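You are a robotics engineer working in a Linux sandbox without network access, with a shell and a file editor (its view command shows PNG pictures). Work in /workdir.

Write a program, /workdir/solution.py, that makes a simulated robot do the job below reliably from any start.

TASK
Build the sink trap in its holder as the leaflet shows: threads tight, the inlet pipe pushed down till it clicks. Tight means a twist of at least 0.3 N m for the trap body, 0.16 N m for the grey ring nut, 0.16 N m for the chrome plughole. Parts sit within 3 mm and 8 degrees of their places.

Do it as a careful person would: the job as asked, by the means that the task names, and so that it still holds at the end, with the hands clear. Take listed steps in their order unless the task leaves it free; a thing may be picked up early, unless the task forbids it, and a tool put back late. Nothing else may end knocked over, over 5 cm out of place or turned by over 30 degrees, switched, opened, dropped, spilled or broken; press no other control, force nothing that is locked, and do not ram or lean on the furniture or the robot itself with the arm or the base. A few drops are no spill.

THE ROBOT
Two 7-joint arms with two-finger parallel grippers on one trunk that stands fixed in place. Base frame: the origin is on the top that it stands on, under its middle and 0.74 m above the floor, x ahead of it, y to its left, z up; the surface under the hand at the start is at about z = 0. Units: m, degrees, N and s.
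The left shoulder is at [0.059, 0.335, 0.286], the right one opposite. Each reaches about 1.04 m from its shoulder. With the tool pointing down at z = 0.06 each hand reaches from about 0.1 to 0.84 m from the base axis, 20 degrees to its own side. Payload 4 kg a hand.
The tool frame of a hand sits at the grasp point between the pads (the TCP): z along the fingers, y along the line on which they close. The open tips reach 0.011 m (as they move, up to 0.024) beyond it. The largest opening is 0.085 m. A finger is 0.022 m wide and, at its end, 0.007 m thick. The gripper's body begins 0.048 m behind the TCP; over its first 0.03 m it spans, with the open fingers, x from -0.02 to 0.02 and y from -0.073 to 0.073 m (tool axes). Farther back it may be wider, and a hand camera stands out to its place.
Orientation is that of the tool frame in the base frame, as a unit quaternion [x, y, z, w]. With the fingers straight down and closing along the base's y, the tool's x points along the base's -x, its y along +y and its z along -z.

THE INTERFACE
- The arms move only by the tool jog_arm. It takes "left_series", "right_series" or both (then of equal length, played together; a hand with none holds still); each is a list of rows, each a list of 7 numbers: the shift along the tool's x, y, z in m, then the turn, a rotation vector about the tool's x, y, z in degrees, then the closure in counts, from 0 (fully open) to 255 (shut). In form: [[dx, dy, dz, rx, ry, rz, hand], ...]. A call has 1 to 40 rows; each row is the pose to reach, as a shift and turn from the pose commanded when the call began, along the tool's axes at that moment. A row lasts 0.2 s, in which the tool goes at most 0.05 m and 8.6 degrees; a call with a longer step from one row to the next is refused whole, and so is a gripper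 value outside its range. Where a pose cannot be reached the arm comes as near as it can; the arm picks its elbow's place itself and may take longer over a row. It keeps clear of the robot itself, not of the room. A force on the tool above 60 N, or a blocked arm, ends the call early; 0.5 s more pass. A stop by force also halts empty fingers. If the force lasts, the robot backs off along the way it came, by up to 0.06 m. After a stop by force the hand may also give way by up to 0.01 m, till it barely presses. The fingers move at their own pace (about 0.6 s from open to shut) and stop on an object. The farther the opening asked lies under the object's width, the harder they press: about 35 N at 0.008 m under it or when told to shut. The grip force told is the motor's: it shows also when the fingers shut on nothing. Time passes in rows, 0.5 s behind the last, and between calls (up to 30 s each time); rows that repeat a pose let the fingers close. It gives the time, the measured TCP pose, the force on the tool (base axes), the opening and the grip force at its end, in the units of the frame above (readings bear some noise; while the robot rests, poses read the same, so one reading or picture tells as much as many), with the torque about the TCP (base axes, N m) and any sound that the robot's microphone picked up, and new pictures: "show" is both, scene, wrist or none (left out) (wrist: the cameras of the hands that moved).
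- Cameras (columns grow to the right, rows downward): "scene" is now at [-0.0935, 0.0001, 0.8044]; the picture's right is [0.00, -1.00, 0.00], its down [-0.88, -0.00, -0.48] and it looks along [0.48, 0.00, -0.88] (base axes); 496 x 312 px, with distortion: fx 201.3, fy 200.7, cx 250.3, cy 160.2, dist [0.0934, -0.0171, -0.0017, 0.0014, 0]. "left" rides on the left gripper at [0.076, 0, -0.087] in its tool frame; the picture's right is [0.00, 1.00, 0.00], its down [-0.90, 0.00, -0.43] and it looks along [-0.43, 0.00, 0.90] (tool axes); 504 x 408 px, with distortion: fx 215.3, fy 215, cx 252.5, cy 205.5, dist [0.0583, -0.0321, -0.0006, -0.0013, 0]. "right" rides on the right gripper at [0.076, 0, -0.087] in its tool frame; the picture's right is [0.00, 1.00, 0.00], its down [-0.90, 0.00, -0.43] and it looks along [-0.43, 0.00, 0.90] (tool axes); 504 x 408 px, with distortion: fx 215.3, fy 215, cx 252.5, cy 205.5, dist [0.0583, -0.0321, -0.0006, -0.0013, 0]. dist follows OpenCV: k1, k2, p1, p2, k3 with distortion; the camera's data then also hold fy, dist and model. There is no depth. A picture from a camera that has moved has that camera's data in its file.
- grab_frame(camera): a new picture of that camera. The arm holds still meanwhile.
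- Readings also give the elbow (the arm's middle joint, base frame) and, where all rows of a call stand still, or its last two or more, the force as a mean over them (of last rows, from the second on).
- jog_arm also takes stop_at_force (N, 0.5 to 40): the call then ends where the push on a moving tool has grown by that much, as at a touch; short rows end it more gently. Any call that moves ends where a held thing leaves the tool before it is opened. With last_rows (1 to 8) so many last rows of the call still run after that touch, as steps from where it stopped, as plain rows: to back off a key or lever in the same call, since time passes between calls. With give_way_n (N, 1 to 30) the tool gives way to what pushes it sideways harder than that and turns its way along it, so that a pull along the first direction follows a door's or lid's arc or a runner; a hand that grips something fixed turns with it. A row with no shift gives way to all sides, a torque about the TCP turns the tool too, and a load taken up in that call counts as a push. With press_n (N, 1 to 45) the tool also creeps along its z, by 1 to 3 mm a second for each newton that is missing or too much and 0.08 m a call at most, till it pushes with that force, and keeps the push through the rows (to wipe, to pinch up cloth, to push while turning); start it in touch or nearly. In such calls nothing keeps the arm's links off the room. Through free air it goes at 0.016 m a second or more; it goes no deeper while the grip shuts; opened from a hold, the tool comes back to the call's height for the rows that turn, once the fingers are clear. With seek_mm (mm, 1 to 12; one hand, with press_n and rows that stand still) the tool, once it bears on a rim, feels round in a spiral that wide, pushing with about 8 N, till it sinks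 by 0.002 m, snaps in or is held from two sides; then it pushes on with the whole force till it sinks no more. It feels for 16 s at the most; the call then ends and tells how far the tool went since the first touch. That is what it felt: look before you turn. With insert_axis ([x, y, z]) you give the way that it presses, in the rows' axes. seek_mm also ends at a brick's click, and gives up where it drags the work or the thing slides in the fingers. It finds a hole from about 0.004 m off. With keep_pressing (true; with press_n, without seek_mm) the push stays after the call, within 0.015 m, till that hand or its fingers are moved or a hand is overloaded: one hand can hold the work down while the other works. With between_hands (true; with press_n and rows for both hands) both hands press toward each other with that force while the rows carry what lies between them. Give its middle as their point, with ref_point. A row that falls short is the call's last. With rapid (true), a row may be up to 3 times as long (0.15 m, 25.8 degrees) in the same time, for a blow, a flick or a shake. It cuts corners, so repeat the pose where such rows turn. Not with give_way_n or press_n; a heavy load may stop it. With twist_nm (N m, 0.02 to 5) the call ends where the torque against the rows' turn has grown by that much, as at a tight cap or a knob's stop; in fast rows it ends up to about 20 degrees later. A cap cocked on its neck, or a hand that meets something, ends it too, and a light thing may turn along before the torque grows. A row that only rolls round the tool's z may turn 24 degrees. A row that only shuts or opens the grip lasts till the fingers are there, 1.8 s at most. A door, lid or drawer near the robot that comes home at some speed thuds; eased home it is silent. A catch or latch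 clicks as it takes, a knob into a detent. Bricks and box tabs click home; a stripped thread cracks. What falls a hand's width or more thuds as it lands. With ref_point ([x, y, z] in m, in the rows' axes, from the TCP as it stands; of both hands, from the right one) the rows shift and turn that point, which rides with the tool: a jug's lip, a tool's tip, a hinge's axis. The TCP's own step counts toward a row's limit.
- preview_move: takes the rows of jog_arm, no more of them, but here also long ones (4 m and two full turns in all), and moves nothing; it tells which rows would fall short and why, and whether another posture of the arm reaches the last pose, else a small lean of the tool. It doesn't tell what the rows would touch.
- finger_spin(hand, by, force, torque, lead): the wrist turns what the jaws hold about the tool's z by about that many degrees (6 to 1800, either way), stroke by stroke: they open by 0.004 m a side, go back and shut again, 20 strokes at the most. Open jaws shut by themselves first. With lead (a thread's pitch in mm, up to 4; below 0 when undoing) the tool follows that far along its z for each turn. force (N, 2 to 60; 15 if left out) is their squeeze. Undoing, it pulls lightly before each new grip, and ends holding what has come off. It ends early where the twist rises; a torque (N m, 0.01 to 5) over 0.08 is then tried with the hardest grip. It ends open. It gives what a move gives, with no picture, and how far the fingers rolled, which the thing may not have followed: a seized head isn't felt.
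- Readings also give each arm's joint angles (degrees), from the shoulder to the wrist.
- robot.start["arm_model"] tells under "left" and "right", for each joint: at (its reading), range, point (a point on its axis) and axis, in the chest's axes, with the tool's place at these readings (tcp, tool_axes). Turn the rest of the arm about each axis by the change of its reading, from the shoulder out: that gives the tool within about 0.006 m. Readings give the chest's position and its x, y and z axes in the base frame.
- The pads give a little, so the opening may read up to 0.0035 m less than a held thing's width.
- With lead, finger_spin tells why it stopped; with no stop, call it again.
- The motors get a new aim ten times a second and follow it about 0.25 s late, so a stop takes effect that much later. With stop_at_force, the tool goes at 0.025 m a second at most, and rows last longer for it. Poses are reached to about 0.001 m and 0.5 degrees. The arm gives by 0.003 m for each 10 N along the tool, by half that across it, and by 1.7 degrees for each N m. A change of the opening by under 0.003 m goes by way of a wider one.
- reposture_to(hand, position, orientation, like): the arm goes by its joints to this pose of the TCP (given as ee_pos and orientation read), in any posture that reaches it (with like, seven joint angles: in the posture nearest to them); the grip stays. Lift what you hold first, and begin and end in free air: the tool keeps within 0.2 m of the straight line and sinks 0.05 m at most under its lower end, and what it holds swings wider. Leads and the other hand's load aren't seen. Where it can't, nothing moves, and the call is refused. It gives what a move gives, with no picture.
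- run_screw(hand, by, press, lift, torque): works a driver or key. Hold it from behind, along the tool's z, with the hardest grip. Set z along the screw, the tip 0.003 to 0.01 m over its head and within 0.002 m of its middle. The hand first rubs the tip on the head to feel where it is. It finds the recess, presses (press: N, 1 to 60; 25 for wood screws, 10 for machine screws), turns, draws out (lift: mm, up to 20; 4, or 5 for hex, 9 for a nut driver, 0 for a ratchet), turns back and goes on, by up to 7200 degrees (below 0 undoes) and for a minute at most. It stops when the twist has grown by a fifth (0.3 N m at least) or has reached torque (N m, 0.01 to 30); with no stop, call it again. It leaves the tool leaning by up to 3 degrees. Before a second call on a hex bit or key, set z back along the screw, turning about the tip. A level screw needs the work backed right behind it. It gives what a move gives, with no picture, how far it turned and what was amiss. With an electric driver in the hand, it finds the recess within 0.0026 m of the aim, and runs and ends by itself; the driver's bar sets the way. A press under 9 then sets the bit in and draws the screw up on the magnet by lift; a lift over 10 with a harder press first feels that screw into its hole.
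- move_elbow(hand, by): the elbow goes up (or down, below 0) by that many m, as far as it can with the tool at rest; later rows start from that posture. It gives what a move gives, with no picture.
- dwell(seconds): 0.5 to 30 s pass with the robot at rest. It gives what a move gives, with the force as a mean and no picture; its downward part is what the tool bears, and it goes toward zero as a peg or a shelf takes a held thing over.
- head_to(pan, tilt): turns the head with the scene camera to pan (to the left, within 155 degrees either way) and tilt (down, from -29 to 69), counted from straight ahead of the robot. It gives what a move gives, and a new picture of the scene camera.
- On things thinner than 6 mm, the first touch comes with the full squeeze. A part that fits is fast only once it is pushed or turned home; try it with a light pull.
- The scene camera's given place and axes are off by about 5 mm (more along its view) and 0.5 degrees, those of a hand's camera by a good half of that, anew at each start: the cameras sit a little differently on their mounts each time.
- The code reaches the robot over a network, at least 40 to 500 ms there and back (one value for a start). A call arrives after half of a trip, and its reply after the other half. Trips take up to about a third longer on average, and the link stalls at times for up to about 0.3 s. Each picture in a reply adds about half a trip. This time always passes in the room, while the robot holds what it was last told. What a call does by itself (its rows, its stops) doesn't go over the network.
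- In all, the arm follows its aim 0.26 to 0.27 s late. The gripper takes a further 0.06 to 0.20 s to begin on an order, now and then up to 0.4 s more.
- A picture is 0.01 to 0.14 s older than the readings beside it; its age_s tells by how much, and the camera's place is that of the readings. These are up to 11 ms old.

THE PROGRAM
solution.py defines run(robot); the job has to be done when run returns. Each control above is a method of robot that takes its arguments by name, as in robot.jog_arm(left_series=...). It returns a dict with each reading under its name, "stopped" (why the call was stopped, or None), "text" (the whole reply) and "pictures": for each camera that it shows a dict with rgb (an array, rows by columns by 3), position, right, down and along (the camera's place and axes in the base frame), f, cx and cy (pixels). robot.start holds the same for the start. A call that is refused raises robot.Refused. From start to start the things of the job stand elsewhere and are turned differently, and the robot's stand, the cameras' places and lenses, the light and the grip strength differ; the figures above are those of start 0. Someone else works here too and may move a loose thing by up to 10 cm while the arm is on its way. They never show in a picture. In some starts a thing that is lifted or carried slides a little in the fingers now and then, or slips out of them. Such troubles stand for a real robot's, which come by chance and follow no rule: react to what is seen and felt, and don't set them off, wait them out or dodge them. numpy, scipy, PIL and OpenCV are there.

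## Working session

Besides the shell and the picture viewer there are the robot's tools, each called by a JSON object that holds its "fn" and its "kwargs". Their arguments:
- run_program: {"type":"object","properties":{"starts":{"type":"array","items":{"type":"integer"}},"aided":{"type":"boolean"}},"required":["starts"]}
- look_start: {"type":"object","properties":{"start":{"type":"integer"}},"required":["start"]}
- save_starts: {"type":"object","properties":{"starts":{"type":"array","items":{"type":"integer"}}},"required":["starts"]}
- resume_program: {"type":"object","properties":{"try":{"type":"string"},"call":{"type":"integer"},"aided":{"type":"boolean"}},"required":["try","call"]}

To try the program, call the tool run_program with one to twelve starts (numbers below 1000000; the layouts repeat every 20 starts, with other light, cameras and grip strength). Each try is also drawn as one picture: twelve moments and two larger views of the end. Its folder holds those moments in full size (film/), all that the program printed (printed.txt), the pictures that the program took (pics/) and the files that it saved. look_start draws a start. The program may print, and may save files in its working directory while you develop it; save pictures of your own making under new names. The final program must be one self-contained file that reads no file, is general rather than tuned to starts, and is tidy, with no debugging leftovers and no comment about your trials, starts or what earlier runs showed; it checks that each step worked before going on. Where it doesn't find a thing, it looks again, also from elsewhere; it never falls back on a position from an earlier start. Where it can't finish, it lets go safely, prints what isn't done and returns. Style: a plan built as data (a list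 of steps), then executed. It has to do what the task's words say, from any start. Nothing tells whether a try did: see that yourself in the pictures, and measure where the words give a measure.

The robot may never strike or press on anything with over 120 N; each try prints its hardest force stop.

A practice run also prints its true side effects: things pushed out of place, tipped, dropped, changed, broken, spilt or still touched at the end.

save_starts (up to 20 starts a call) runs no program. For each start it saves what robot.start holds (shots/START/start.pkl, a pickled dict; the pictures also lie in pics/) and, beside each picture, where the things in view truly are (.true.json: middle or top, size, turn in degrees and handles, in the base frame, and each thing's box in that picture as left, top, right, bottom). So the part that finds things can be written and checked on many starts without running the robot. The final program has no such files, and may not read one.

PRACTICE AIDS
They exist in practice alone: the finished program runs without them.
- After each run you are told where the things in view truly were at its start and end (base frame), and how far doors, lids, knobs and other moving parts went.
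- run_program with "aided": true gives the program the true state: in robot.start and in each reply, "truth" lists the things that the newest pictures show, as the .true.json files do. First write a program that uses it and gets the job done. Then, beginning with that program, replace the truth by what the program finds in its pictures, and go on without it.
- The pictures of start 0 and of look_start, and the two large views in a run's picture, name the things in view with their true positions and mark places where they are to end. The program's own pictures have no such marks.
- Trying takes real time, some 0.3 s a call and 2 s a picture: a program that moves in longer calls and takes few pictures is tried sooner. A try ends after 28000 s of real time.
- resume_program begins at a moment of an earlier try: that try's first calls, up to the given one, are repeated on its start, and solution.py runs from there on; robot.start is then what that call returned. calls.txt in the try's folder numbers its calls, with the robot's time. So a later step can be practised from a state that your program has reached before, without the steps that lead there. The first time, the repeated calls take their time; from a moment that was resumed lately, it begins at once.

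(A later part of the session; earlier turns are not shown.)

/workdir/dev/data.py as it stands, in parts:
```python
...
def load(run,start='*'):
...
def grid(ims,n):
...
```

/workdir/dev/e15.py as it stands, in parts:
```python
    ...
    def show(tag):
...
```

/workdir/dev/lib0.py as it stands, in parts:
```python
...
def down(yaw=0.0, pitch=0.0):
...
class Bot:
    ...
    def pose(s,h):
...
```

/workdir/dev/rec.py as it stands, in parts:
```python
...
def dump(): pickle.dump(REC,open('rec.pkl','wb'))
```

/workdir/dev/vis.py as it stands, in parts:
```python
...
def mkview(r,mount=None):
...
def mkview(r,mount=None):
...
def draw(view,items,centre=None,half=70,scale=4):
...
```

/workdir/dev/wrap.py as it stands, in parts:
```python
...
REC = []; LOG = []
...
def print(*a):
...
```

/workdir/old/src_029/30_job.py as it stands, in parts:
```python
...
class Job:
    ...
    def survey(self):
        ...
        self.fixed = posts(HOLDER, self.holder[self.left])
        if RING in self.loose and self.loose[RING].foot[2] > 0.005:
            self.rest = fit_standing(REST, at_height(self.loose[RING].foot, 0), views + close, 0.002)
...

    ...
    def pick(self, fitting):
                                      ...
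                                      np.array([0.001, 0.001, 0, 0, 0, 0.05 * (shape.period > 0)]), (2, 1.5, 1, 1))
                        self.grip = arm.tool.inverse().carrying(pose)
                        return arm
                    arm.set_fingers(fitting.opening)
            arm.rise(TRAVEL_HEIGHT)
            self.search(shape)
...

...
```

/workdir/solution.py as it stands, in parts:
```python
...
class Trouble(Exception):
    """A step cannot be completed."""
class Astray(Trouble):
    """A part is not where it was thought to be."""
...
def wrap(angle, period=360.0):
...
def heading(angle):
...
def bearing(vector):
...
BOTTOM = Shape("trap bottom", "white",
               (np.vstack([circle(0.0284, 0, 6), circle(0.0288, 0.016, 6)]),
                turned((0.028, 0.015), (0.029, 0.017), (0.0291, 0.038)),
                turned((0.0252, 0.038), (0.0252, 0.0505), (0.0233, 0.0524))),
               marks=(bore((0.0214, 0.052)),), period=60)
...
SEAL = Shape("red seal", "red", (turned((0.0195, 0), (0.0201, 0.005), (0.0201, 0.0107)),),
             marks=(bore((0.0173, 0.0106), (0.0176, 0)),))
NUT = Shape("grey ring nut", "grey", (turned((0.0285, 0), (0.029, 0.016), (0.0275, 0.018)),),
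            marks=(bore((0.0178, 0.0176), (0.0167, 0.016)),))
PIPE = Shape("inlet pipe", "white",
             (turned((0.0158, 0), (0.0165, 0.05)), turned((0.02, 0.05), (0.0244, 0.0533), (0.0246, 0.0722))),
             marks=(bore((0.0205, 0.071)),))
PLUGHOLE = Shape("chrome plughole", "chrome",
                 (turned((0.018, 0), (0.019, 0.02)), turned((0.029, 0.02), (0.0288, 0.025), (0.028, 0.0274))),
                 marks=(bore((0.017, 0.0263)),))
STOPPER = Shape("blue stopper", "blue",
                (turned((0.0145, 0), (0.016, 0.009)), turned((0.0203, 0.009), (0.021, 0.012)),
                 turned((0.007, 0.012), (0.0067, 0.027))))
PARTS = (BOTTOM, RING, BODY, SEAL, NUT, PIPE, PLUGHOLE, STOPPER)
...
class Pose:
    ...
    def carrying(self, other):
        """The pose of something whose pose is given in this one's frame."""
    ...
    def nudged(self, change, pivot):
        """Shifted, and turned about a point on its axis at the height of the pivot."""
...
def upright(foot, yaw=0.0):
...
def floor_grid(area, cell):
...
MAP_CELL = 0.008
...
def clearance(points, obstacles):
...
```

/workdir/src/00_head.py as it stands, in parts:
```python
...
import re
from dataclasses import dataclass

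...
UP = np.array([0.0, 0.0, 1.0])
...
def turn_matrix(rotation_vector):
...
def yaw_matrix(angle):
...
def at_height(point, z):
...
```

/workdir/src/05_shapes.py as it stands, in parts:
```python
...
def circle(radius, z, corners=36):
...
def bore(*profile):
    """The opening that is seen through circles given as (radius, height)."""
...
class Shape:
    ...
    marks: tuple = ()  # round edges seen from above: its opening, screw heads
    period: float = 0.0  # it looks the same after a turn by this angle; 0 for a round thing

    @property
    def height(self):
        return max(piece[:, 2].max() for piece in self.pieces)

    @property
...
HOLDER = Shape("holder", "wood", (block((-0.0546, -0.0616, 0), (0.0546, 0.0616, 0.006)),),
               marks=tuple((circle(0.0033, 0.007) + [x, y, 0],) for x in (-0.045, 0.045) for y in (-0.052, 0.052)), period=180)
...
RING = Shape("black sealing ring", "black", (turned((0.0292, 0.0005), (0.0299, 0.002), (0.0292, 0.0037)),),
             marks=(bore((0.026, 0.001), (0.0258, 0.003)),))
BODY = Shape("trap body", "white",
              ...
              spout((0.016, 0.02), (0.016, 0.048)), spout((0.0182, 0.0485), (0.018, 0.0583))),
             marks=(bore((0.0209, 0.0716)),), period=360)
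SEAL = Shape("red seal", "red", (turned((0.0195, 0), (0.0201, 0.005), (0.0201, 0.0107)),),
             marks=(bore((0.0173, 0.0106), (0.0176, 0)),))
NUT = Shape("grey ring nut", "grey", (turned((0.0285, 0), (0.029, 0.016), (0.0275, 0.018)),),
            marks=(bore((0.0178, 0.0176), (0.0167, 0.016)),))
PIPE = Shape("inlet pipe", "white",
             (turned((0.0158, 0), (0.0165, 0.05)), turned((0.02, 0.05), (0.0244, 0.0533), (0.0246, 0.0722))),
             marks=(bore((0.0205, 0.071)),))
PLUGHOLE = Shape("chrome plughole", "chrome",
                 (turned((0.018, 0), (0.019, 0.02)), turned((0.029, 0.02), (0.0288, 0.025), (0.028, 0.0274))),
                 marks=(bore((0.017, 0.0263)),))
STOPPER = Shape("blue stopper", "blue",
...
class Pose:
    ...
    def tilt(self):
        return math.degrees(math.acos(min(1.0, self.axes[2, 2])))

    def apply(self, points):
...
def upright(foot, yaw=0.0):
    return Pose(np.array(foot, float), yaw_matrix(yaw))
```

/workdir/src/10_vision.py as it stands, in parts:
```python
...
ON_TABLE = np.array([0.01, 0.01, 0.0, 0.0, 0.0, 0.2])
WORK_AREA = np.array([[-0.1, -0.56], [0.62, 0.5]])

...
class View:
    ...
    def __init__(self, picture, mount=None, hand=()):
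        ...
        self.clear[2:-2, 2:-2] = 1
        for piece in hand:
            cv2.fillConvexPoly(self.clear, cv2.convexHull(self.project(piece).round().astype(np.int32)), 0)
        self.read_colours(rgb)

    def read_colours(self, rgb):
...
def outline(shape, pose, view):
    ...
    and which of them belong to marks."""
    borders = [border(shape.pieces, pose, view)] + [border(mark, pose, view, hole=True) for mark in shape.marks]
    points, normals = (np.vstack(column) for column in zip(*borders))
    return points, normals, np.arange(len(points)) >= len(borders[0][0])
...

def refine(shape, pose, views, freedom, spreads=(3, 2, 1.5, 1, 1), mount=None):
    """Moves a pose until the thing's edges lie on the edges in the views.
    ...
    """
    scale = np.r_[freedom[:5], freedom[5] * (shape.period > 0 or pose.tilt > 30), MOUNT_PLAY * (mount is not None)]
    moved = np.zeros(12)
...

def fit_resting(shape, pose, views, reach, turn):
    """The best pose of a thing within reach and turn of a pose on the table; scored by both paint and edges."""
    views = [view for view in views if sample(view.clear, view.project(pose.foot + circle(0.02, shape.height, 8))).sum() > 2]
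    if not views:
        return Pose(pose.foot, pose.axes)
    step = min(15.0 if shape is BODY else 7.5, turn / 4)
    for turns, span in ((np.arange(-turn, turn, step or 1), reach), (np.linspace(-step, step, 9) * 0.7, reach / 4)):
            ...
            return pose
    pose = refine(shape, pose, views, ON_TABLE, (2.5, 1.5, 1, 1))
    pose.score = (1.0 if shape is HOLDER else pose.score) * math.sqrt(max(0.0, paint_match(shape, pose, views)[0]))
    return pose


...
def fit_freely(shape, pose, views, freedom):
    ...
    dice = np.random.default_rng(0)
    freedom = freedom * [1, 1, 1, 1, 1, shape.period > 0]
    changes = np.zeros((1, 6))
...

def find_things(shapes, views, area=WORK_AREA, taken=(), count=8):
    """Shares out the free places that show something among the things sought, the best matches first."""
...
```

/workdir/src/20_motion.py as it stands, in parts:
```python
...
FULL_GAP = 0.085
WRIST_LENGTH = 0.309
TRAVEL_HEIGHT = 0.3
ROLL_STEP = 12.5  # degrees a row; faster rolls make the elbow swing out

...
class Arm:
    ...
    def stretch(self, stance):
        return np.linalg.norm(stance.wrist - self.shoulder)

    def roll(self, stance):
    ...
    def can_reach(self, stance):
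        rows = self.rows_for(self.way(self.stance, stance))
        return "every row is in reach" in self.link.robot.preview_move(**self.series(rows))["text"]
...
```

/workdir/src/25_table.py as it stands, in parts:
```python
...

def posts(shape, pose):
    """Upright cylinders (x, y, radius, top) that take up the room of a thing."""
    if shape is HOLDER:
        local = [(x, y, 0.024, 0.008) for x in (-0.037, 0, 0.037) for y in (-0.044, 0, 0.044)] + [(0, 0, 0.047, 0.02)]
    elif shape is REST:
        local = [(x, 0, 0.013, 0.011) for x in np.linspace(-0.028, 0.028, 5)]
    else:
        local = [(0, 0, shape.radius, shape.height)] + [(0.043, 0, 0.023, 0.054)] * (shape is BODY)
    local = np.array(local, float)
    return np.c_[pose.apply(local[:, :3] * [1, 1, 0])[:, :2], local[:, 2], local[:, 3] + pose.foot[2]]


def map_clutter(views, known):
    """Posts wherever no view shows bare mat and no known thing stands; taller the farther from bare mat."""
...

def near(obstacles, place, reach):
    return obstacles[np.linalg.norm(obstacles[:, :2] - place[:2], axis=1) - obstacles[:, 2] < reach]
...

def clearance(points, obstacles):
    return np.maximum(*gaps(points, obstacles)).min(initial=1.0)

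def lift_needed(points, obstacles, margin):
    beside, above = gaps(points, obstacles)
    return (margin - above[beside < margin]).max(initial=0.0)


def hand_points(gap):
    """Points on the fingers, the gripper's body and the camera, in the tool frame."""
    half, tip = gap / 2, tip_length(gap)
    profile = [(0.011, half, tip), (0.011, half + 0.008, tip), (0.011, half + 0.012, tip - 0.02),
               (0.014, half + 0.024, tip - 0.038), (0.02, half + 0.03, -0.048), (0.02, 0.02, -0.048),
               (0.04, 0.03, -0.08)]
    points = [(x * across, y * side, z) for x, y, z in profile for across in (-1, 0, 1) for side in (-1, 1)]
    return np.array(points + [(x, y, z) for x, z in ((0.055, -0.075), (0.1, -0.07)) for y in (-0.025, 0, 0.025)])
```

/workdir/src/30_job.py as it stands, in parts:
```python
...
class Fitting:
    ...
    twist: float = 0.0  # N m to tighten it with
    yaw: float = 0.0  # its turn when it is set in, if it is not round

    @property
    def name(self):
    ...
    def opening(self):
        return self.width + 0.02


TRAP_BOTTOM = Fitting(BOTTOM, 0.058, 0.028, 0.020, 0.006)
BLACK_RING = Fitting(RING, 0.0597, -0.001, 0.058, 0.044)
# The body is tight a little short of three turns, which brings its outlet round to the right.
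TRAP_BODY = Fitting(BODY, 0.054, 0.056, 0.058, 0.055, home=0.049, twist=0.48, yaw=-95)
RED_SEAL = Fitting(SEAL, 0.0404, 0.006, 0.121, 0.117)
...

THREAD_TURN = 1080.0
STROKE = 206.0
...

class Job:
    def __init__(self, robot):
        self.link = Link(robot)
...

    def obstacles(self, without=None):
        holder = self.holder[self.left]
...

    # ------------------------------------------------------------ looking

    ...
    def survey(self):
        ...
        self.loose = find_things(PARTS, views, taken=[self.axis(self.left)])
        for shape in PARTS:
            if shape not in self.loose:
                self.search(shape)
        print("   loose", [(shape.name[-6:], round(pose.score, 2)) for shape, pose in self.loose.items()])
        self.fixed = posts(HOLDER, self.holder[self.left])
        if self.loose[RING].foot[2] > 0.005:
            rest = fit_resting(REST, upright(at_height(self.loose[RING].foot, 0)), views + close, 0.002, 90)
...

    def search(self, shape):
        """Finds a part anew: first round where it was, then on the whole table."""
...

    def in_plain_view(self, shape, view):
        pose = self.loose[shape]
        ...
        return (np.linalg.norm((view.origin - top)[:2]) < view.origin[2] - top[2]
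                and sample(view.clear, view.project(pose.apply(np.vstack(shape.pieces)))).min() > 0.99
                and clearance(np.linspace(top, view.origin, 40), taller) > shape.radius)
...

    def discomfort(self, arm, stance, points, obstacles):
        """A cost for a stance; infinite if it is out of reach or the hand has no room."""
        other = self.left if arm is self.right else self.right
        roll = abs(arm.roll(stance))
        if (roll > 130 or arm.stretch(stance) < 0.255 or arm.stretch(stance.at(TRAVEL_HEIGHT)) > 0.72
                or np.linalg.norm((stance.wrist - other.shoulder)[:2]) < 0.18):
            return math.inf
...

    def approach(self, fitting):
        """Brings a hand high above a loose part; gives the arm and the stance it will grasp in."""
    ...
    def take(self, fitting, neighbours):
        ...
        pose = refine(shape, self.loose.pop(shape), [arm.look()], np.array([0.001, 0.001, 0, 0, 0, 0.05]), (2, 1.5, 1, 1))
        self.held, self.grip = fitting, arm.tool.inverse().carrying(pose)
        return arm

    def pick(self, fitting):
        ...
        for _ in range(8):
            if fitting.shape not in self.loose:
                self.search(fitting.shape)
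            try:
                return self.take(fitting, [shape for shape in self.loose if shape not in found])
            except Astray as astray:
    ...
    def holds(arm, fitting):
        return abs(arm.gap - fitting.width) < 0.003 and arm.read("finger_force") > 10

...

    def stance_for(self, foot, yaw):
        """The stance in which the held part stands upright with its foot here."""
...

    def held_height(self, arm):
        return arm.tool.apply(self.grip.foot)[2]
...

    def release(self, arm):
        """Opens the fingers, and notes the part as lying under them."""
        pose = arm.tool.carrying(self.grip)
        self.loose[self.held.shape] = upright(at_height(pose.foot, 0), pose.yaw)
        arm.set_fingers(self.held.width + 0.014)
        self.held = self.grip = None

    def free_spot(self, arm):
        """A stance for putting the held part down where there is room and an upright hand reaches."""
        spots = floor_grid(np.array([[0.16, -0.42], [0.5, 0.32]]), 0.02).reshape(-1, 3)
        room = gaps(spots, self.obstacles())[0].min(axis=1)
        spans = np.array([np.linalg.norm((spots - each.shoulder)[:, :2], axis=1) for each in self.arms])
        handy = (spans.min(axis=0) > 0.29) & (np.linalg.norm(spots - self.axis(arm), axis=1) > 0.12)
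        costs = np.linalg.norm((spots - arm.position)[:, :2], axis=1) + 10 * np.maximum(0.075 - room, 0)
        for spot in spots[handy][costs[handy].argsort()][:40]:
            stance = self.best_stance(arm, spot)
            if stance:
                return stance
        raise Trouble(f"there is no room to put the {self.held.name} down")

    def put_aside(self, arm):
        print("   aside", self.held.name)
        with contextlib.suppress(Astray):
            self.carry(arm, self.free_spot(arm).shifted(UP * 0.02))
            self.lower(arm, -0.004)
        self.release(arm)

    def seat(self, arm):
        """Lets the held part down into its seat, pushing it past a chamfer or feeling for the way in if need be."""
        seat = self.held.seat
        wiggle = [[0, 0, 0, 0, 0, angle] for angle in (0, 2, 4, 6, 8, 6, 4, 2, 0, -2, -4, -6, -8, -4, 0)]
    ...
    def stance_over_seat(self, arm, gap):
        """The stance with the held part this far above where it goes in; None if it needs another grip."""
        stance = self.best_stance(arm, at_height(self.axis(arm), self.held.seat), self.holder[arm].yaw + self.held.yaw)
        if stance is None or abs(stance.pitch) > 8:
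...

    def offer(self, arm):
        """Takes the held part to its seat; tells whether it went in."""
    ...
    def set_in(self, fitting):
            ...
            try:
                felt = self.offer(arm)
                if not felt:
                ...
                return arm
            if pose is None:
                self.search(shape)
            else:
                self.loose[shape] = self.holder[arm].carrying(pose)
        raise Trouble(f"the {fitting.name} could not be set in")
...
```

View /workdir/pics/show.png

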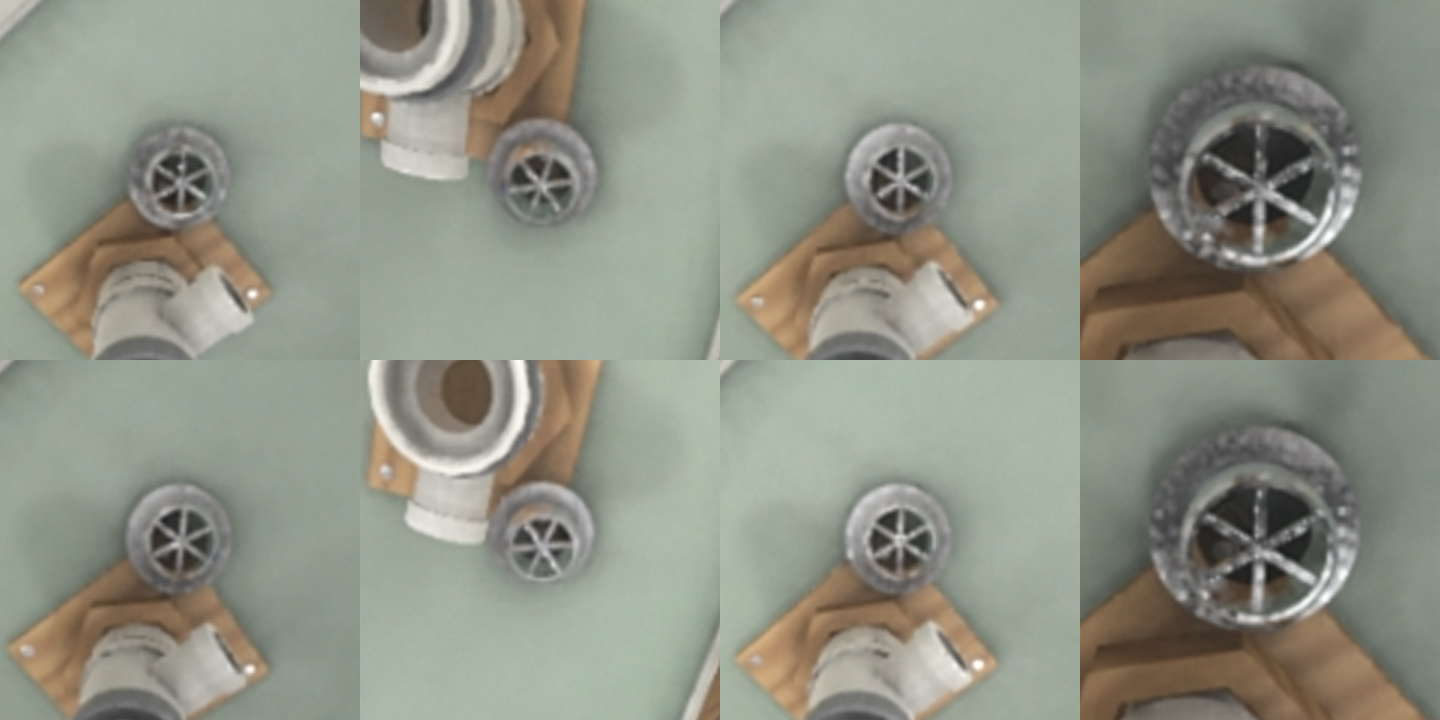

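```bash
cd /workdir && cp -r src old/src_032 && python - <<'EOF'
def edit(path, pairs):
    s=open(path).read()
    for a,b in pairs:
        assert s.count(a)==1,(path,a,s.count(a))
        s=s.replace(a,b)
    open(path,'w').write(s)

edit('src/00_head.py',[("from dataclasses import dataclass","from dataclasses import dataclass, replace")])

edit('src/05_shapes.py',[
("""    period: float = 0.0  # it looks the same after a turn by this angle; 0 for a round thing

    @property
    def height(self):
        return max(piece[:, 2].max() for piece in self.pieces)
""","""    under: tuple = ()  # those seen from below
    period: float = 0.0  # it looks the same after a turn by this angle; 0 for a round thing

    @property
    def points(self):
        return np.vstack(self.pieces)

    @property
    def height(self):
        return self.points[:, 2].max()
"""),
("""             marks=(bore((0.026, 0.001), (0.0258, 0.003)),))""","""             marks=(bore((0.026, 0.001), (0.0258, 0.003)),), under=(bore((0.026, 0.001), (0.0258, 0.003)),))"""),
("""marks=(bore((0.0209, 0.0716)),), period=360)""","""marks=(bore((0.0209, 0.0716)),), under=(bore((0.0255, 0)),), period=360)"""),
("""marks=(bore((0.0173, 0.0106), (0.0176, 0)),))""","""marks=(bore((0.0173, 0.0106), (0.0176, 0)),), under=(bore((0.0173, 0.0106), (0.0176, 0)),))"""),
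("""marks=(bore((0.0178, 0.0176), (0.0167, 0.016)),))""","""marks=(bore((0.0178, 0.0176), (0.0167, 0.016)),), under=(bore((0.0245, 0)),))"""),
("""marks=(bore((0.0205, 0.071)),))""","""marks=(bore((0.0205, 0.071)),), under=(bore((0.0135, 0)),))"""),
("""marks=(bore((0.017, 0.0263)),))""","""marks=(bore((0.017, 0.0263)),), under=(bore((0.017, 0)),))"""),
("""min(1.0, self.axes[2, 2])""","""np.clip(self.axes[2, 2], -1, 1)"""),
("""    return Pose(np.array(foot, float), yaw_matrix(yaw))
""","""    return Pose(np.array(foot, float), yaw_matrix(yaw))


def fallen(shape, place, tilt, spin):
    \"\"\"The pose of a thing that is tilted over a place, which its lowest point is level with.\"\"\"
    axes = turn_matrix([0, math.radians(tilt), 0]) @ yaw_matrix(spin)
    return Pose(at_height(place - axes[:, 2] * shape.pivot, place[2] - (shape.points @ axes[2]).min()), axes)
"""),
])

edit('src/10_vision.py',[
("""        for piece in hand:
            cv2.fillConvexPoly(self.clear, cv2.convexHull(self.project(piece).round().astype(np.int32)), 0)
        self.read_colours(rgb)
""","""        self.hide(hand)
        self.read_colours(rgb)

    def hide(self, pieces):
        for piece in pieces:
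            cv2.fillConvexPoly(self.clear, cv2.convexHull(self.project(piece).round().astype(np.int32)), 0)
"""),
("""    borders = [border(shape.pieces, pose, view)] + [border(mark, pose, view, hole=True) for mark in shape.marks]
""","""    eye = pose.inverse().apply(view.origin)[2]
    marks = shape.marks if eye > shape.height + 0.01 else shape.under if eye < -0.01 else ()
    borders = [border(shape.pieces, pose, view)] + [border(mark, pose, view, hole=True) for mark in marks]
"""),
("freedom[5] * (shape.period > 0 or pose.tilt > 30)","freedom[5] * shows_yaw(shape, pose)"),
("""def refine(shape""","""def shows_yaw(shape, pose):
    return shape.period > 0 or 15 < pose.tilt < 165


def refine(shape"""),
("""    views = [view for view in views if sample(view.clear, view.project(pose.foot + circle(0.02, shape.height, 8))).sum() > 2]
""","""    views = [view for view in views if sample(view.clear, view.project(pose.apply(circle(0.02, shape.pivot, 8)))).sum() > 2]
"""),
("step = min(15.0 if shape is BODY else 7.5, turn / 4)","step = min(15.0 if turn > 90 else 7.5, turn / 4)"),
("""    pose = refine(shape, pose, views, ON_TABLE, (2.5, 1.5, 1, 1))
    pose.score = (1.0 if shape is HOLDER else pose.score) * math.sqrt(max(0.0, paint_match(shape, pose, views)[0]))
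    return pose
""","""    return rated(shape, refine(shape, pose, views, ON_TABLE, (2.5, 1.5, 1, 1)), views)
"""),
("""def fit_resting(""","""def rated(shape, pose, views):
    \"\"\"A refined pose, scored by both its edges and its paint.\"\"\"
    edges = 1.0 if shape is HOLDER else pose.score
    return Pose(pose.foot, pose.axes, edges * math.sqrt(max(0.0, paint_match(shape, pose, views)[0])))


def fit_resting("""),
('''"""The best pose of a thing within reach and turn of a pose on the table; scored by both paint and edges."""''','''"""The best pose of a thing within reach and turn of a pose on the table."""'''),
("freedom = freedom * [1, 1, 1, 1, 1, shape.period > 0]","freedom = freedom * [1, 1, 1, 1, 1, shows_yaw(shape, pose)]"),
("""def find_things(""","""def fit_fallen(shape, place, views, tilts):
    \"\"\"For each tilt, the best pose of a part near a place.\"\"\"
    ways = ((0, 0), (93, 79), (93, -79), (180, 0)) if shape is BODY else [(tilt, 0) for tilt in tilts]
    return [fit_resting(shape, fallen(shape, place, tilt, spin), views, 0.02, 180 if tilt % 180 else shape.period / 2)
            for tilt, spin in ways if tilt < 90 or shape is not RING]


def find_fallen(shape, views, area):
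    \"\"\"Places where a part may have come to rest in any way, the likeliest first.\"\"\"
    poses = [max(fit_fallen(shape, place, views, (0, 20, 60, 90, 135, 180)), key=lambda pose: pose.score)
             for place in likely_places(shape, views, area, 0.0, 6)]
    print("   fallen", shape.name, [(pose.foot.round(2), round(pose.tilt), round(pose.score, 2)) for pose in poses])
    return [at_height(pose.apply(UP * shape.pivot), 0) for pose in sorted(poses, key=lambda pose: -pose.score) if pose.score > 0.15]


def fit_anyhow(shape, place, views):
    \"\"\"The best pose of a part near a place; it may stand, lie or lean on something.\"\"\"
    poses = fit_fallen(shape, place, views, (0, 20, 45, 65, 90, 115, 135, 160, 180))
    leaning = [rated(shape, fit_freely(shape, pose, views, LEANING), views) for pose in poses]
    best = max(leaning, key=lambda pose: pose.score)
    print("   anyhow", shape.name, round(poses[0].score, 2), [(round(pose.tilt), round(pose.score, 2)) for pose in leaning])
    return poses[0] if poses[0].score > best.score - 0.04 * (best.tilt < 10) else best


def find_things("""),
("""WORK_AREA =""","""LEANING = np.array([0.003, 0.003, 0.003, 0.1, 0.1, 0.1])
WORK_AREA ="""),
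])

edit('src/20_motion.py',[
("""        return np.linalg.norm(stance.wrist - self.shoulder)
""","""        \"\"\"How near the wrist comes to the shoulder on its way down to this stance.\"\"\"
        ahead, aside, above = stance.wrist - self.shoulder
        return math.hypot(ahead, aside, max(above, 0.0))
"""),
])

s=open('src/25_table.py').read()
a=s.index('def posts('); b=s.index('def map_clutter')
s=s[:a]+'''def posts(shape, pose):
    """Upright cylinders (x, y, radius, top) that take up the room of a thing."""
    if shape is HOLDER:
        pieces = [circle(0.024, 0.006) + [x, y, 0] for x in (-0.037, 0, 0.037) for y in (-0.044, 0, 0.044)] + [circle(0.047, 0.02)]
    elif shape is REST:
        pieces = [circle(0.013, 0.011) + [x, 0, 0] for x in np.linspace(-0.028, 0.028, 5)]
    else:
        pieces = shape.pieces
    return np.array([[*piece[:, :2].mean(axis=0), np.linalg.norm((piece - piece.mean(axis=0))[:, :2], axis=1).max(), piece[:, 2].max()]
                     for piece in map(pose.apply, pieces)])


'''+s[b:]
a=s.index('def near('); b=s.index('def clearance')
s=s[:a]+'''def beside(obstacles, place):
    """The obstacles without those that stand right under a place."""
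    return obstacles[np.linalg.norm(obstacles[:, :2] - place[:2], axis=1) > 0.01]


def gaps(points, obstacles, reach=0.03):
    """How far each point is beside, and how far above, each obstacle within reach."""
    low, high = points[:, :2].min(axis=0), points[:, :2].max(axis=0)
    obstacles = obstacles[np.maximum(low - obstacles[:, :2], obstacles[:, :2] - high).max(axis=1) < obstacles[:, 2] + reach]
    return np.linalg.norm(points[:, None, :2] - obstacles[:, :2], axis=2) - obstacles[:, 2], points[:, 2:] - obstacles[:, 3]


'''+s[b:]
a=s.index('def lift_needed(')
s=s[:a]+'''def lift_needed(points, obstacles, margin):
    """How far points must rise to clear the table and the obstacles by a margin."""
    apart, above = gaps(points, obstacles)
    return max(margin - points[:, 2].min(), (margin - above[apart < margin]).max(initial=0.0))


def hand_points(gap):
    """Points on the fingers, the gripper's body, the camera and the back of the wrist, in the tool frame."""
    half, tip = gap / 2, tip_length(gap)
    profile = [(0.011, half, tip), (0.011, half + 0.008, tip), (0.011, half + 0.012, tip - 0.02),
               (0.014, half + 0.024, tip - 0.038), (0.02, half + 0.03, -0.048), (0.02, 0.02, -0.048),
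               (0.04, 0.03, -0.08)]
    points = [(x * across, y * side, z) for x, y, z in profile for across in (-1, 0, 1) for side in (-1, 1)]
    points += [(x, y, z) for x, z in ((0.055, -0.075), (0.1, -0.07)) for y in (-0.025, 0, 0.025)]
    return np.array(points + [(x, y, z) for x, y in ((-0.035, -0.035), (-0.05, 0), (-0.035, 0.035))
                              for z in np.linspace(-0.13, -0.34, 7)])
'''
open('src/25_table.py','w').write(s)
EOF
grep -n "around\|near(" src/30_job.py
```

```text
222:        obstacles = around(self.obstacles(fitting.shape), pose.foot)
318:        obstacles = around(self.obstacles(), foot)
332:        heights = np.array([mark.position[2] + lift_needed(mark.apply(points), near(obstacles, mark.position, 0.16), 0.015)
```

```bash
cd /workdir && python - <<'EOF'
s=open('src/30_job.py').read()
def rep(a,b):
    global s
    assert s.count(a)==1,(a,s.count(a))
    s=s.replace(a,b)
def between(a,b,new):
    global s
    i=s.index(a); j=s.index(b,i)
    s=s[:i]+new+s[j:]
rep("""    yaw: float = 0.0  # its turn when it is set in, if it is not round
""","""    yaw: float = 0.0  # its turn when it is set in, if it is not round
    bite: float = 0.0  # how far the tips go on past their place
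""")
rep("""THREAD_TURN =""","""# Where a toppled part is held, as height along its axis and width: on its side, and upside down.
WAISTS = {BOTTOM: ((0.03, 0.058), (0.02, 0.058)), RING: ((0.002, 0.0597),) * 2, BODY: ((0.068, 0.054), (0.003, 0.06)),
          SEAL: ((0.0055, 0.0404),) * 2, NUT: ((0.009, 0.0568),) * 2, PIPE: ((0.062, 0.0487), (0.012, 0.032)),
          PLUGHOLE: ((0.0235, 0.058), (0.006, 0.037)), STOPPER: ((0.0105, 0.042),) * 2}

PITCH_RANGE = (-70.0, 30.0)  # beyond it the gripper or its camera meets the table
THREAD_TURN =""")
rep("""class Job:
""","""def righting_pitch(up):
    \"\"\"The hand's pitch that sets a held part upright, given the part's axis in the tool frame.\"\"\"
    return wrap(math.degrees(math.atan2(-up[0], -up[2])) + 50) - 50


def cheapest_first(options):
    return [option for cost, option in sorted(options, key=lambda entry: entry[0]) if cost < math.inf]


class Job:
""")
between("    def obstacles(self","    # ------------------------------------------------------------ looking","""    def parts(self):
        return {**self.loose, **{shape: self.holder[self.left].carrying(pose) for shape, pose in self.built.items()}}

    def obstacles(self, without=None):
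        return np.vstack([self.fixed] + [posts(shape, pose) for shape, pose in self.parts().items() if shape is not without])

    def discomfort(self, arm, stance, points, obstacles):
        \"\"\"A cost for a stance; infinite if it is out of reach or the hand has no room.\"\"\"
        other = self.left if arm is self.right else self.right
        roll = abs(arm.roll(stance))
        if (roll > 130 or arm.stretch(stance) < 0.255 or arm.stretch(stance.at(TRAVEL_HEIGHT)) > 0.72
                or np.linalg.norm((stance.wrist - other.shoulder)[:2]) < 0.18
                or np.any(stance.wrist[:2] < WORK_AREA[0]) or np.any(stance.wrist[:2] > WORK_AREA[1])):
            return math.inf
        room = clearance(stance.apply(points), obstacles)
        if room < 0.0005:
            return math.inf
        return 3 * max(0.0, 1 - room / 0.02) ** 2 + (roll / 110) ** 4 + 2 * abs(arm.stretch(stance) - 0.42)

    def glide(self, arm, stance, points):
        \"\"\"Goes to a stance as low as the things on the way allow these points of the tool's frame to pass.\"\"\"
        start = arm.stance.shifted(UP * 0.02)
        floor = min(start.position[2], stance.position[2])
        marks = [start] + arm.way(start.at(floor), stance.at(floor), 0.015)
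        obstacles = self.obstacles()
        heights = np.array([mark.position[2] + lift_needed(mark.apply(points), obstacles, 0.015) for mark in marks])
        heights[-1] = max(heights[-1], stance.position[2])
        steps = np.abs(np.arange(len(marks))[:, None] - np.arange(len(marks)))
        heights = np.max(heights - 0.02 * np.maximum(steps - 1, 0), axis=1)
        route = arm.way(arm.stance, start.at(heights[0]), 0.015)
        route += [mark.at(height) for mark, height in zip(marks[1:], heights[1:])]
        stopped = arm.follow(route + arm.way(route[-1], stance, 0.015) + [stance])
        if stopped and "left the tool" in stopped:
            raise Astray(self.held.shape)
        if stopped:
            raise Trouble(f"the {arm.name} arm was stopped on its way")

""")
rep("""        for shape in PARTS:
            if shape not in self.loose:
                self.search(shape)
""","""        missing = [shape for shape in PARTS if shape not in self.loose]
        if missing:
            taken = [self.axis(self.left)] + [pose.foot for pose in self.loose.values()]
            self.loose.update(find_things(missing, self.second_overview(), taken=taken))
""")
rep("if self.loose[RING].foot[2] > 0.005:","if RING in self.loose and self.loose[RING].foot[2] > 0.005:")
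between("    def search(self","    def in_plain_view","""    def viewpoints(self, arm, place):
        \"\"\"Up to three stances for seeing a place closely from different sides.\"\"\"
        obstacles, points = self.obstacles(), hand_points(FULL_GAP)
        options, chosen = [], []
        for yaw, back in itertools.product(range(0, 360, 20), (0.01, 0.06)):
            stance = Stance(at_height(place - back * heading(yaw), 0.105), yaw)
            stance = stance.shifted(UP * lift_needed(stance.apply(points), obstacles, 0.02))
            hidden = clearance(np.linspace(place + UP * 0.04, stance.apply(CAMERA), 20), obstacles) < 0.015
            effort = self.discomfort(arm, stance, points, obstacles)
            options.append((stance.position[2] + 0.5 * back + 0.2 * hidden + 0.01 * effort, stance))
        for stance in cheapest_first(options):
            if all(abs(wrap(stance.yaw - other.yaw)) > 70 for other in chosen):
                chosen.append(stance)
        return sorted(chosen[:3], key=lambda stance: -arm.roll(stance) * arm.roll(arm.stance))

    def look_closely(self, place):
        arm = max(self.arms, key=lambda each: (len(self.viewpoints(each, place)), each is self.worker))
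        views = []
        for stance in self.viewpoints(arm, place):
            if not views:
                self.use(arm).opening = FULL_GAP
                arm.travel(stance)
            self.glide(arm, stance, hand_points(FULL_GAP))
            views.append(arm.look())
        return views

    def without_parts(self, views):
        \"\"\"The views with the parts left out whose places are known.\"\"\"
        for view, (shape, pose) in itertools.product(views, self.parts().items()):
            view.hide(map(pose.apply, shape.pieces))
        return views

    def search(self, shape):
        \"\"\"Finds a part anew, however it lies: first round where it was, then on the whole table.\"\"\"
        last = self.loose.pop(shape, None)
        looks = [(lambda: self.look_round(last.foot), last.foot[:2] + [[-0.17], [0.17]])] if last else []
        for look, area in looks + [(self.overview, WORK_AREA), (self.second_overview, WORK_AREA)]:
            for place in find_fallen(shape, self.without_parts(look()), area)[:2]:
                views = self.without_parts(self.look_closely(place))
                pose = fit_anyhow(shape, place, views) if views else upright(place)
                print("   search", shape.name, last and last.foot.round(3), pose.apply(UP * shape.height / 2).round(3), round(pose.tilt), round(bearing(pose.axes[:, 2])), round(pose.score, 2))
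                if pose.score > 0.42:
                    self.loose[shape] = pose
                    return
        raise Trouble(f"the {shape.name} is not found")

""")
rep("pose.apply(np.vstack(shape.pieces))","pose.apply(shape.points)")
between("    def discomfort(self, arm, stance, points, obstacles):\n        \"\"\"A cost for a stance; infinite if it is out of reach or the hand has no room.\"\"\"\n        other = self.left if arm is self.right else self.right\n        roll = abs(arm.roll(stance))\n        if (roll > 130 or arm.stretch(stance) < 0.255 or arm.stretch(stance.at(TRAVEL_HEIGHT)) > 0.72\n                or np.linalg.norm((stance.wrist - other.shoulder)[:2]) < 0.18):","    def approach(","""    def as_it_lies(self, fitting):
        \"\"\"How a loose part must be held, which is otherwise if it has toppled.\"\"\"
        tilt = self.loose[fitting.shape].tilt
        if tilt < 25:
            return fitting
        waist, width = WAISTS[fitting.shape][tilt > 120]
        return replace(fitting, tips=waist, width=width, bite=0.008)

    def grasp(self, fitting, yaw, pitch):
        \"\"\"The stance for taking a loose part, with the finger tips clear of the table and the holder's plate.\"\"\"
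        stance = Stance(self.loose[fitting.shape].apply(UP * fitting.tips), yaw, pitch)
        stance = stance.shifted((fitting.bite - tip_length(fitting.width)) * stance.axes[:, 2])
        plate = self.fixed[(self.fixed[:, 3] < 0.007) & (self.fixed[:, 2] > MAP_CELL)]
        return stance.shifted(UP * lift_needed(stance.apply(fitting.sweep), plate, 0.0008))

    def grasps(self, fitting):
        \"\"\"The ways to take a loose part, as arm and stance, the best first.\"\"\"
        pose = self.loose[fitting.shape]
        obstacles = beside(self.obstacles(fitting.shape), pose.foot)
        ways = []
        for pitch, yaw in itertools.product((-45, -20, 0, 15, 30), np.arange(0, 360, 10) + bearing(pose.axes[:, 2])):
            stance = self.grasp(fitting, yaw, pitch)
            up = stance.axes.T @ pose.axes[:, 2]
            if abs(up[1]) > 0.25:
                continue
            righting = righting_pitch(up)
            awkward = (100 * up[1] ** 2 + 400 * stance.apply(UP * tip_length(fitting.width))[2] + 2 * (abs(righting) > 8)
                       + abs(righting) / 30 + abs(righting - np.clip(righting, *PITCH_RANGE)) / 4)
            for arm in self.arms:
                cost = awkward + self.discomfort(arm, stance, fitting.sweep, obstacles) + 0.15 * (arm is not self.worker)
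                if fitting is TRAP_BODY:
                    placed = Stance(self.axis(arm), yaw - pose.yaw + self.holder[arm].yaw + fitting.yaw)
                    cost += (arm.roll(placed) / 100) ** 6 + 2 * math.sin(math.radians(yaw - pose.yaw)) ** 2
                ways.append((cost, (arm, stance)))
        return cheapest_first(ways)

    def hover(self, fitting, stance):
        \"\"\"The stance with the open fingers just above a part and its neighbours.\"\"\"
        points = stance.apply(hand_points(fitting.opening))
        top = self.loose[fitting.shape].apply(fitting.shape.points)[:, 2].max()
        lift = max(top + 0.025 - points[:, 2].min(), lift_needed(points, self.obstacles(), 0.015))
        return stance.shifted(UP * lift)

""")
rep("""        return self.width + 0.02
""","""        return self.width + 0.02

    @property
    def sweep(self):
        \"\"\"Points on the hand before and after it closes on the part.\"\"\"
        return np.vstack([hand_points(self.opening), hand_points(self.width)])
""")
rep("""        self.held, self.grip = fitting, arm.tool.inverse().carrying(pose)
""","""        grip = arm.tool.inverse().carrying(pose)
        squaring = np.cross(grip.axes[:, 2], grip.axes[:, 2] * [1, 0, 1])  # the pads set its axis parallel to them
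        self.held, self.grip = fitting, grip.nudged(np.r_[np.zeros(3), squaring], fitting.tips)
""")
rep("""            if fitting.shape not in self.loose:
                self.search(fitting.shape)
            try:
                return self.take(fitting, [""","""            if fitting.shape not in self.loose or not self.loose[fitting.shape].score:
                self.search(fitting.shape)
            try:
                return self.take(self.as_it_lies(fitting), [""")
rep("abs(arm.gap - fitting.width) < 0.003","abs(arm.gap - fitting.width) < 0.004")
between("    def stance_for(","    def held_height","""    def bulk(self):
        \"\"\"Points on the hand and on what it holds, in the tool frame.\"\"\"
        return np.vstack([hand_points(self.held.width), self.grip.apply(self.held.shape.points[::3])])

    def placings(self, arm, foot, turn=None):
        \"\"\"Costs and stances for setting the held part down here, as nearly upright as the hand can tilt it,
        and turned as asked if it is not round.\"\"\"
        pitch = np.clip(righting_pitch(self.grip.axes[:, 2]), *PITCH_RANGE)
        axes = Stance(foot, 0, pitch).axes
        offset = -axes @ self.grip.foot
        offset[2] = max(offset[2], -foot[2] - (self.bulk() @ axes[2]).min())
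        period = self.held.shape.period if turn is not None else 0
        yaws = np.arange(0, 360, period or 10) + (turn - bearing(axes @ self.grip.axes[:, 0]) if period else 0)
        obstacles, points = beside(self.obstacles(), foot), hand_points(self.held.width + 0.014)
        stances = [Stance(foot + yaw_matrix(yaw) @ offset, yaw, pitch) for yaw in yaws]
        return [(self.discomfort(arm, stance, points, obstacles), stance) for stance in stances]

    def carry(self, arm, stance):
        self.glide(arm, stance, self.bulk())
        self.check_hold(arm)

""")
between("    def release(","    def seat(","""    def release(self, arm):
        \"\"\"Opens the fingers, and notes the part as lying somewhere under them.\"\"\"
        pose = arm.tool.carrying(self.grip)
        self.loose[self.held.shape] = upright(at_height(pose.foot, 0), pose.yaw)
        arm.set_fingers(self.held.width + 0.014)
        self.held = self.grip = None

    def free_spot(self, arm):
        \"\"\"A stance for putting the held part down where there is room and an upright hand reaches.\"\"\"
        spots = floor_grid(np.array([[0.16, -0.42], [0.5, 0.32]]), 0.025).reshape(-1, 3)
        room = gaps(spots, self.obstacles(), 0.08)[0].min(axis=1)
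        spans = np.array([np.linalg.norm((spots - each.shoulder)[:, :2], axis=1) for each in self.arms])
        handy = (spans.min(axis=0) > 0.29) & (np.linalg.norm(spots - self.axis(arm), axis=1) > 0.12) & (room > 0.045)
        costs = 4 * np.linalg.norm((spots - arm.position)[:, :2], axis=1) + 60 * np.maximum(0.08 - room, 0)
        options = [min(((cost + effort, stance) for effort, stance in self.placings(arm, spot)), key=lambda entry: entry[0])
                   for cost, spot in zip(costs[handy], spots[handy])]
        for stance in cheapest_first(options)[:12]:
            if arm.can_reach(stance.shifted(UP * 0.02)):
                return stance
        raise Trouble(f"there is no room to put the {self.held.name} down")

    def put_aside(self, arm):
        stance = self.free_spot(arm)
        print("   aside", self.held.name, stance.position.round(3), round(stance.yaw), round(stance.pitch), round(arm.roll(stance)))
        with contextlib.suppress(Astray):
            self.carry(arm, stance.shifted(UP * 0.015))
            arm.move(stance.shifted(UP * -0.003), 0.0012, stop_at_force=3)
        self.release(arm)

""")
between("        stance = self.best_stance(arm, at_height","    def offer(","""        ways = cheapest_first(self.placings(arm, at_height(self.axis(arm), self.held.seat), self.holder[arm].yaw + self.held.yaw))
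        if not ways or abs(ways[0].pitch) > 8:
            return None
        return ways[0].shifted(UP * (self.held.entry + gap - self.held.seat))

""")
rep("felt = self.offer(arm)","felt = self.held is fitting and self.offer(arm)")
rep("""            if pose is None:
                self.search(shape)
            else:
                self.loose""","""            if pose:
                self.loose""")
open('src/30_job.py','w').write(s)

s=open('src/20_motion.py').read()
rep("""WRIST_LENGTH = 0.309
""","""WRIST_LENGTH = 0.309
CAMERA = np.array([0.076, 0.0, -0.087])  # in the tool frame
""")
rep("rows = self.rows_for(self.way(self.stance, stance))","rows = self.rows_for(self.way(self.stance, stance)[::2] + [stance])")
open('src/20_motion.py','w').write(s)
EOF
cat > dev/x2.py <<'EOF'

# ---- experiment: topple every part and set it upright again
def topple(job, fitting, mode):
    shape = fitting.shape
    grasps = job.grasps
    job.grasps = lambda f: [w for w in grasps(f) if w[1].pitch == 30] or grasps(f)
    try: arm = job.pick(fitting)
    finally: job.grasps = grasps
    # pretend that it is held upside down, so that it is put down on its side
    real = job.grip
    job.grip = real.nudged(np.r_[0, 0, 0, 0, math.pi, 0], shape.height / 2)
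    stance = job.free_spot(arm)
    try:
        if mode == 'high':
            job.carry(arm, stance.shifted(UP * 0.07))
            arm.move(Stance(stance.position + UP * 0.085, stance.yaw, -95))
        else:
            job.carry(arm, stance.shifted(UP * 0.02))
    except Astray: pass
    job.release(arm)
    arm.move(Stance(arm.aim + UP * 0.08, stance.yaw, -70))

def trial(job, fitting, mode):
    try:
        topple(job, fitting, mode)
        for _ in range(4):
            job.search(fitting.shape)
            t = {t['name']: t for t in job.link.reading.get('truth') or []}.get(fitting.name)
            print('   TRUTH', t and (t['centre'], t.get('tilt'), t['yaw']))
            if job.loose[fitting.shape].tilt < 8: return
            job.put_aside(job.pick(fitting))
    except (Trouble, job.link.robot.Refused) as e:
        print('   FAILED', e)
        if job.held: job.release(job.worker)
        job.worker.rise(0.3)

def trials(job):
    high = job.axis(job.left)[1] > -0.1
    for f in (INLET_PIPE, TRAP_BODY, TRAP_BOTTOM, CHROME_PLUGHOLE, RING_NUT, BLUE_STOPPER, RED_SEAL, BLACK_RING):
        trial(job, f, 'high' if high else 'low')
        pickle.dump(REC, open('rec.pkl', 'wb')); open('log.txt', 'w').write('\n'.join(LOG) + '\n')
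PLAN = [PLAN[0], ("trials", trials)]
EOF
cat src/*.py dev/x2.py dev/wrap.py > solution.py; python -m pyflakes solution.py 2>/dev/null || python -c "import ast;ast.parse(open('solution.py').read())"
cat > dev/t8.py <<'EOF'
import sys,time; sys.path.insert(0,'/workdir/dev')
from zoom import *
R=load(32,21)
sh=PLUGHOLE
vs=[mkview(R[i],R[i]['mount']) for i in (74,75)]
t=time.time(); P=find_fallen(sh,vs,np.array([0.45,-0.1])+[[-0.17],[0.17]]); print(P,time.time()-t)
vs=[mkview(R[i],R[i]['mount']) for i in (75,77)]
t=time.time(); p=fit_anyhow(sh,P[0],vs); print(p.apply(UP*sh.height/2),p.tilt,p.score,time.time()-t)
cv2.imwrite('pics/show.png',grid([draw(v,[(sh,p)],np.array([0.414,-0.094,0.018]),60,5) for v in vs],2))
EOF
python dev/t8.py
```

```text
   fallen chrome plughole [(array([ 0.41, -0.09,  0.03]), 180, 0.52), (array([ 0.54, -0.24,  0.04]), 135, 0.2), (array([ 0.38, -0.03,  0.01]), 20, 0.26), (array([0.29, 0.07, 0.02]), 60, 0.28), (array([ 0.56, -0.12,  0.03]), 90, 0.22), (array([ 0.35, -0.07,  0.  ]), 0, 0.0)]
[array([ 0.4134301 , -0.09344932,  0.        ]), array([0.29496712, 0.05086562, 0.        ]), array([ 0.37085845, -0.02788879,  0.        ]), array([ 0.54173657, -0.11619844,  0.        ]), array([ 0.55494139, -0.23450048,  0.        ])] 4.22977876663208
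   anyhow chrome plughole 0.29 [(1, 0.55), (5, 0.48), (15, 0.52), (46, 0.51), (69, 0.19), (116, 0.34), (171, 0.59), (169, 0.7), (170, 0.69)]
[ 0.41583553 -0.09397996  0.02050453] 169.3662264204154 0.7015709556993154 6.021088600158691
```

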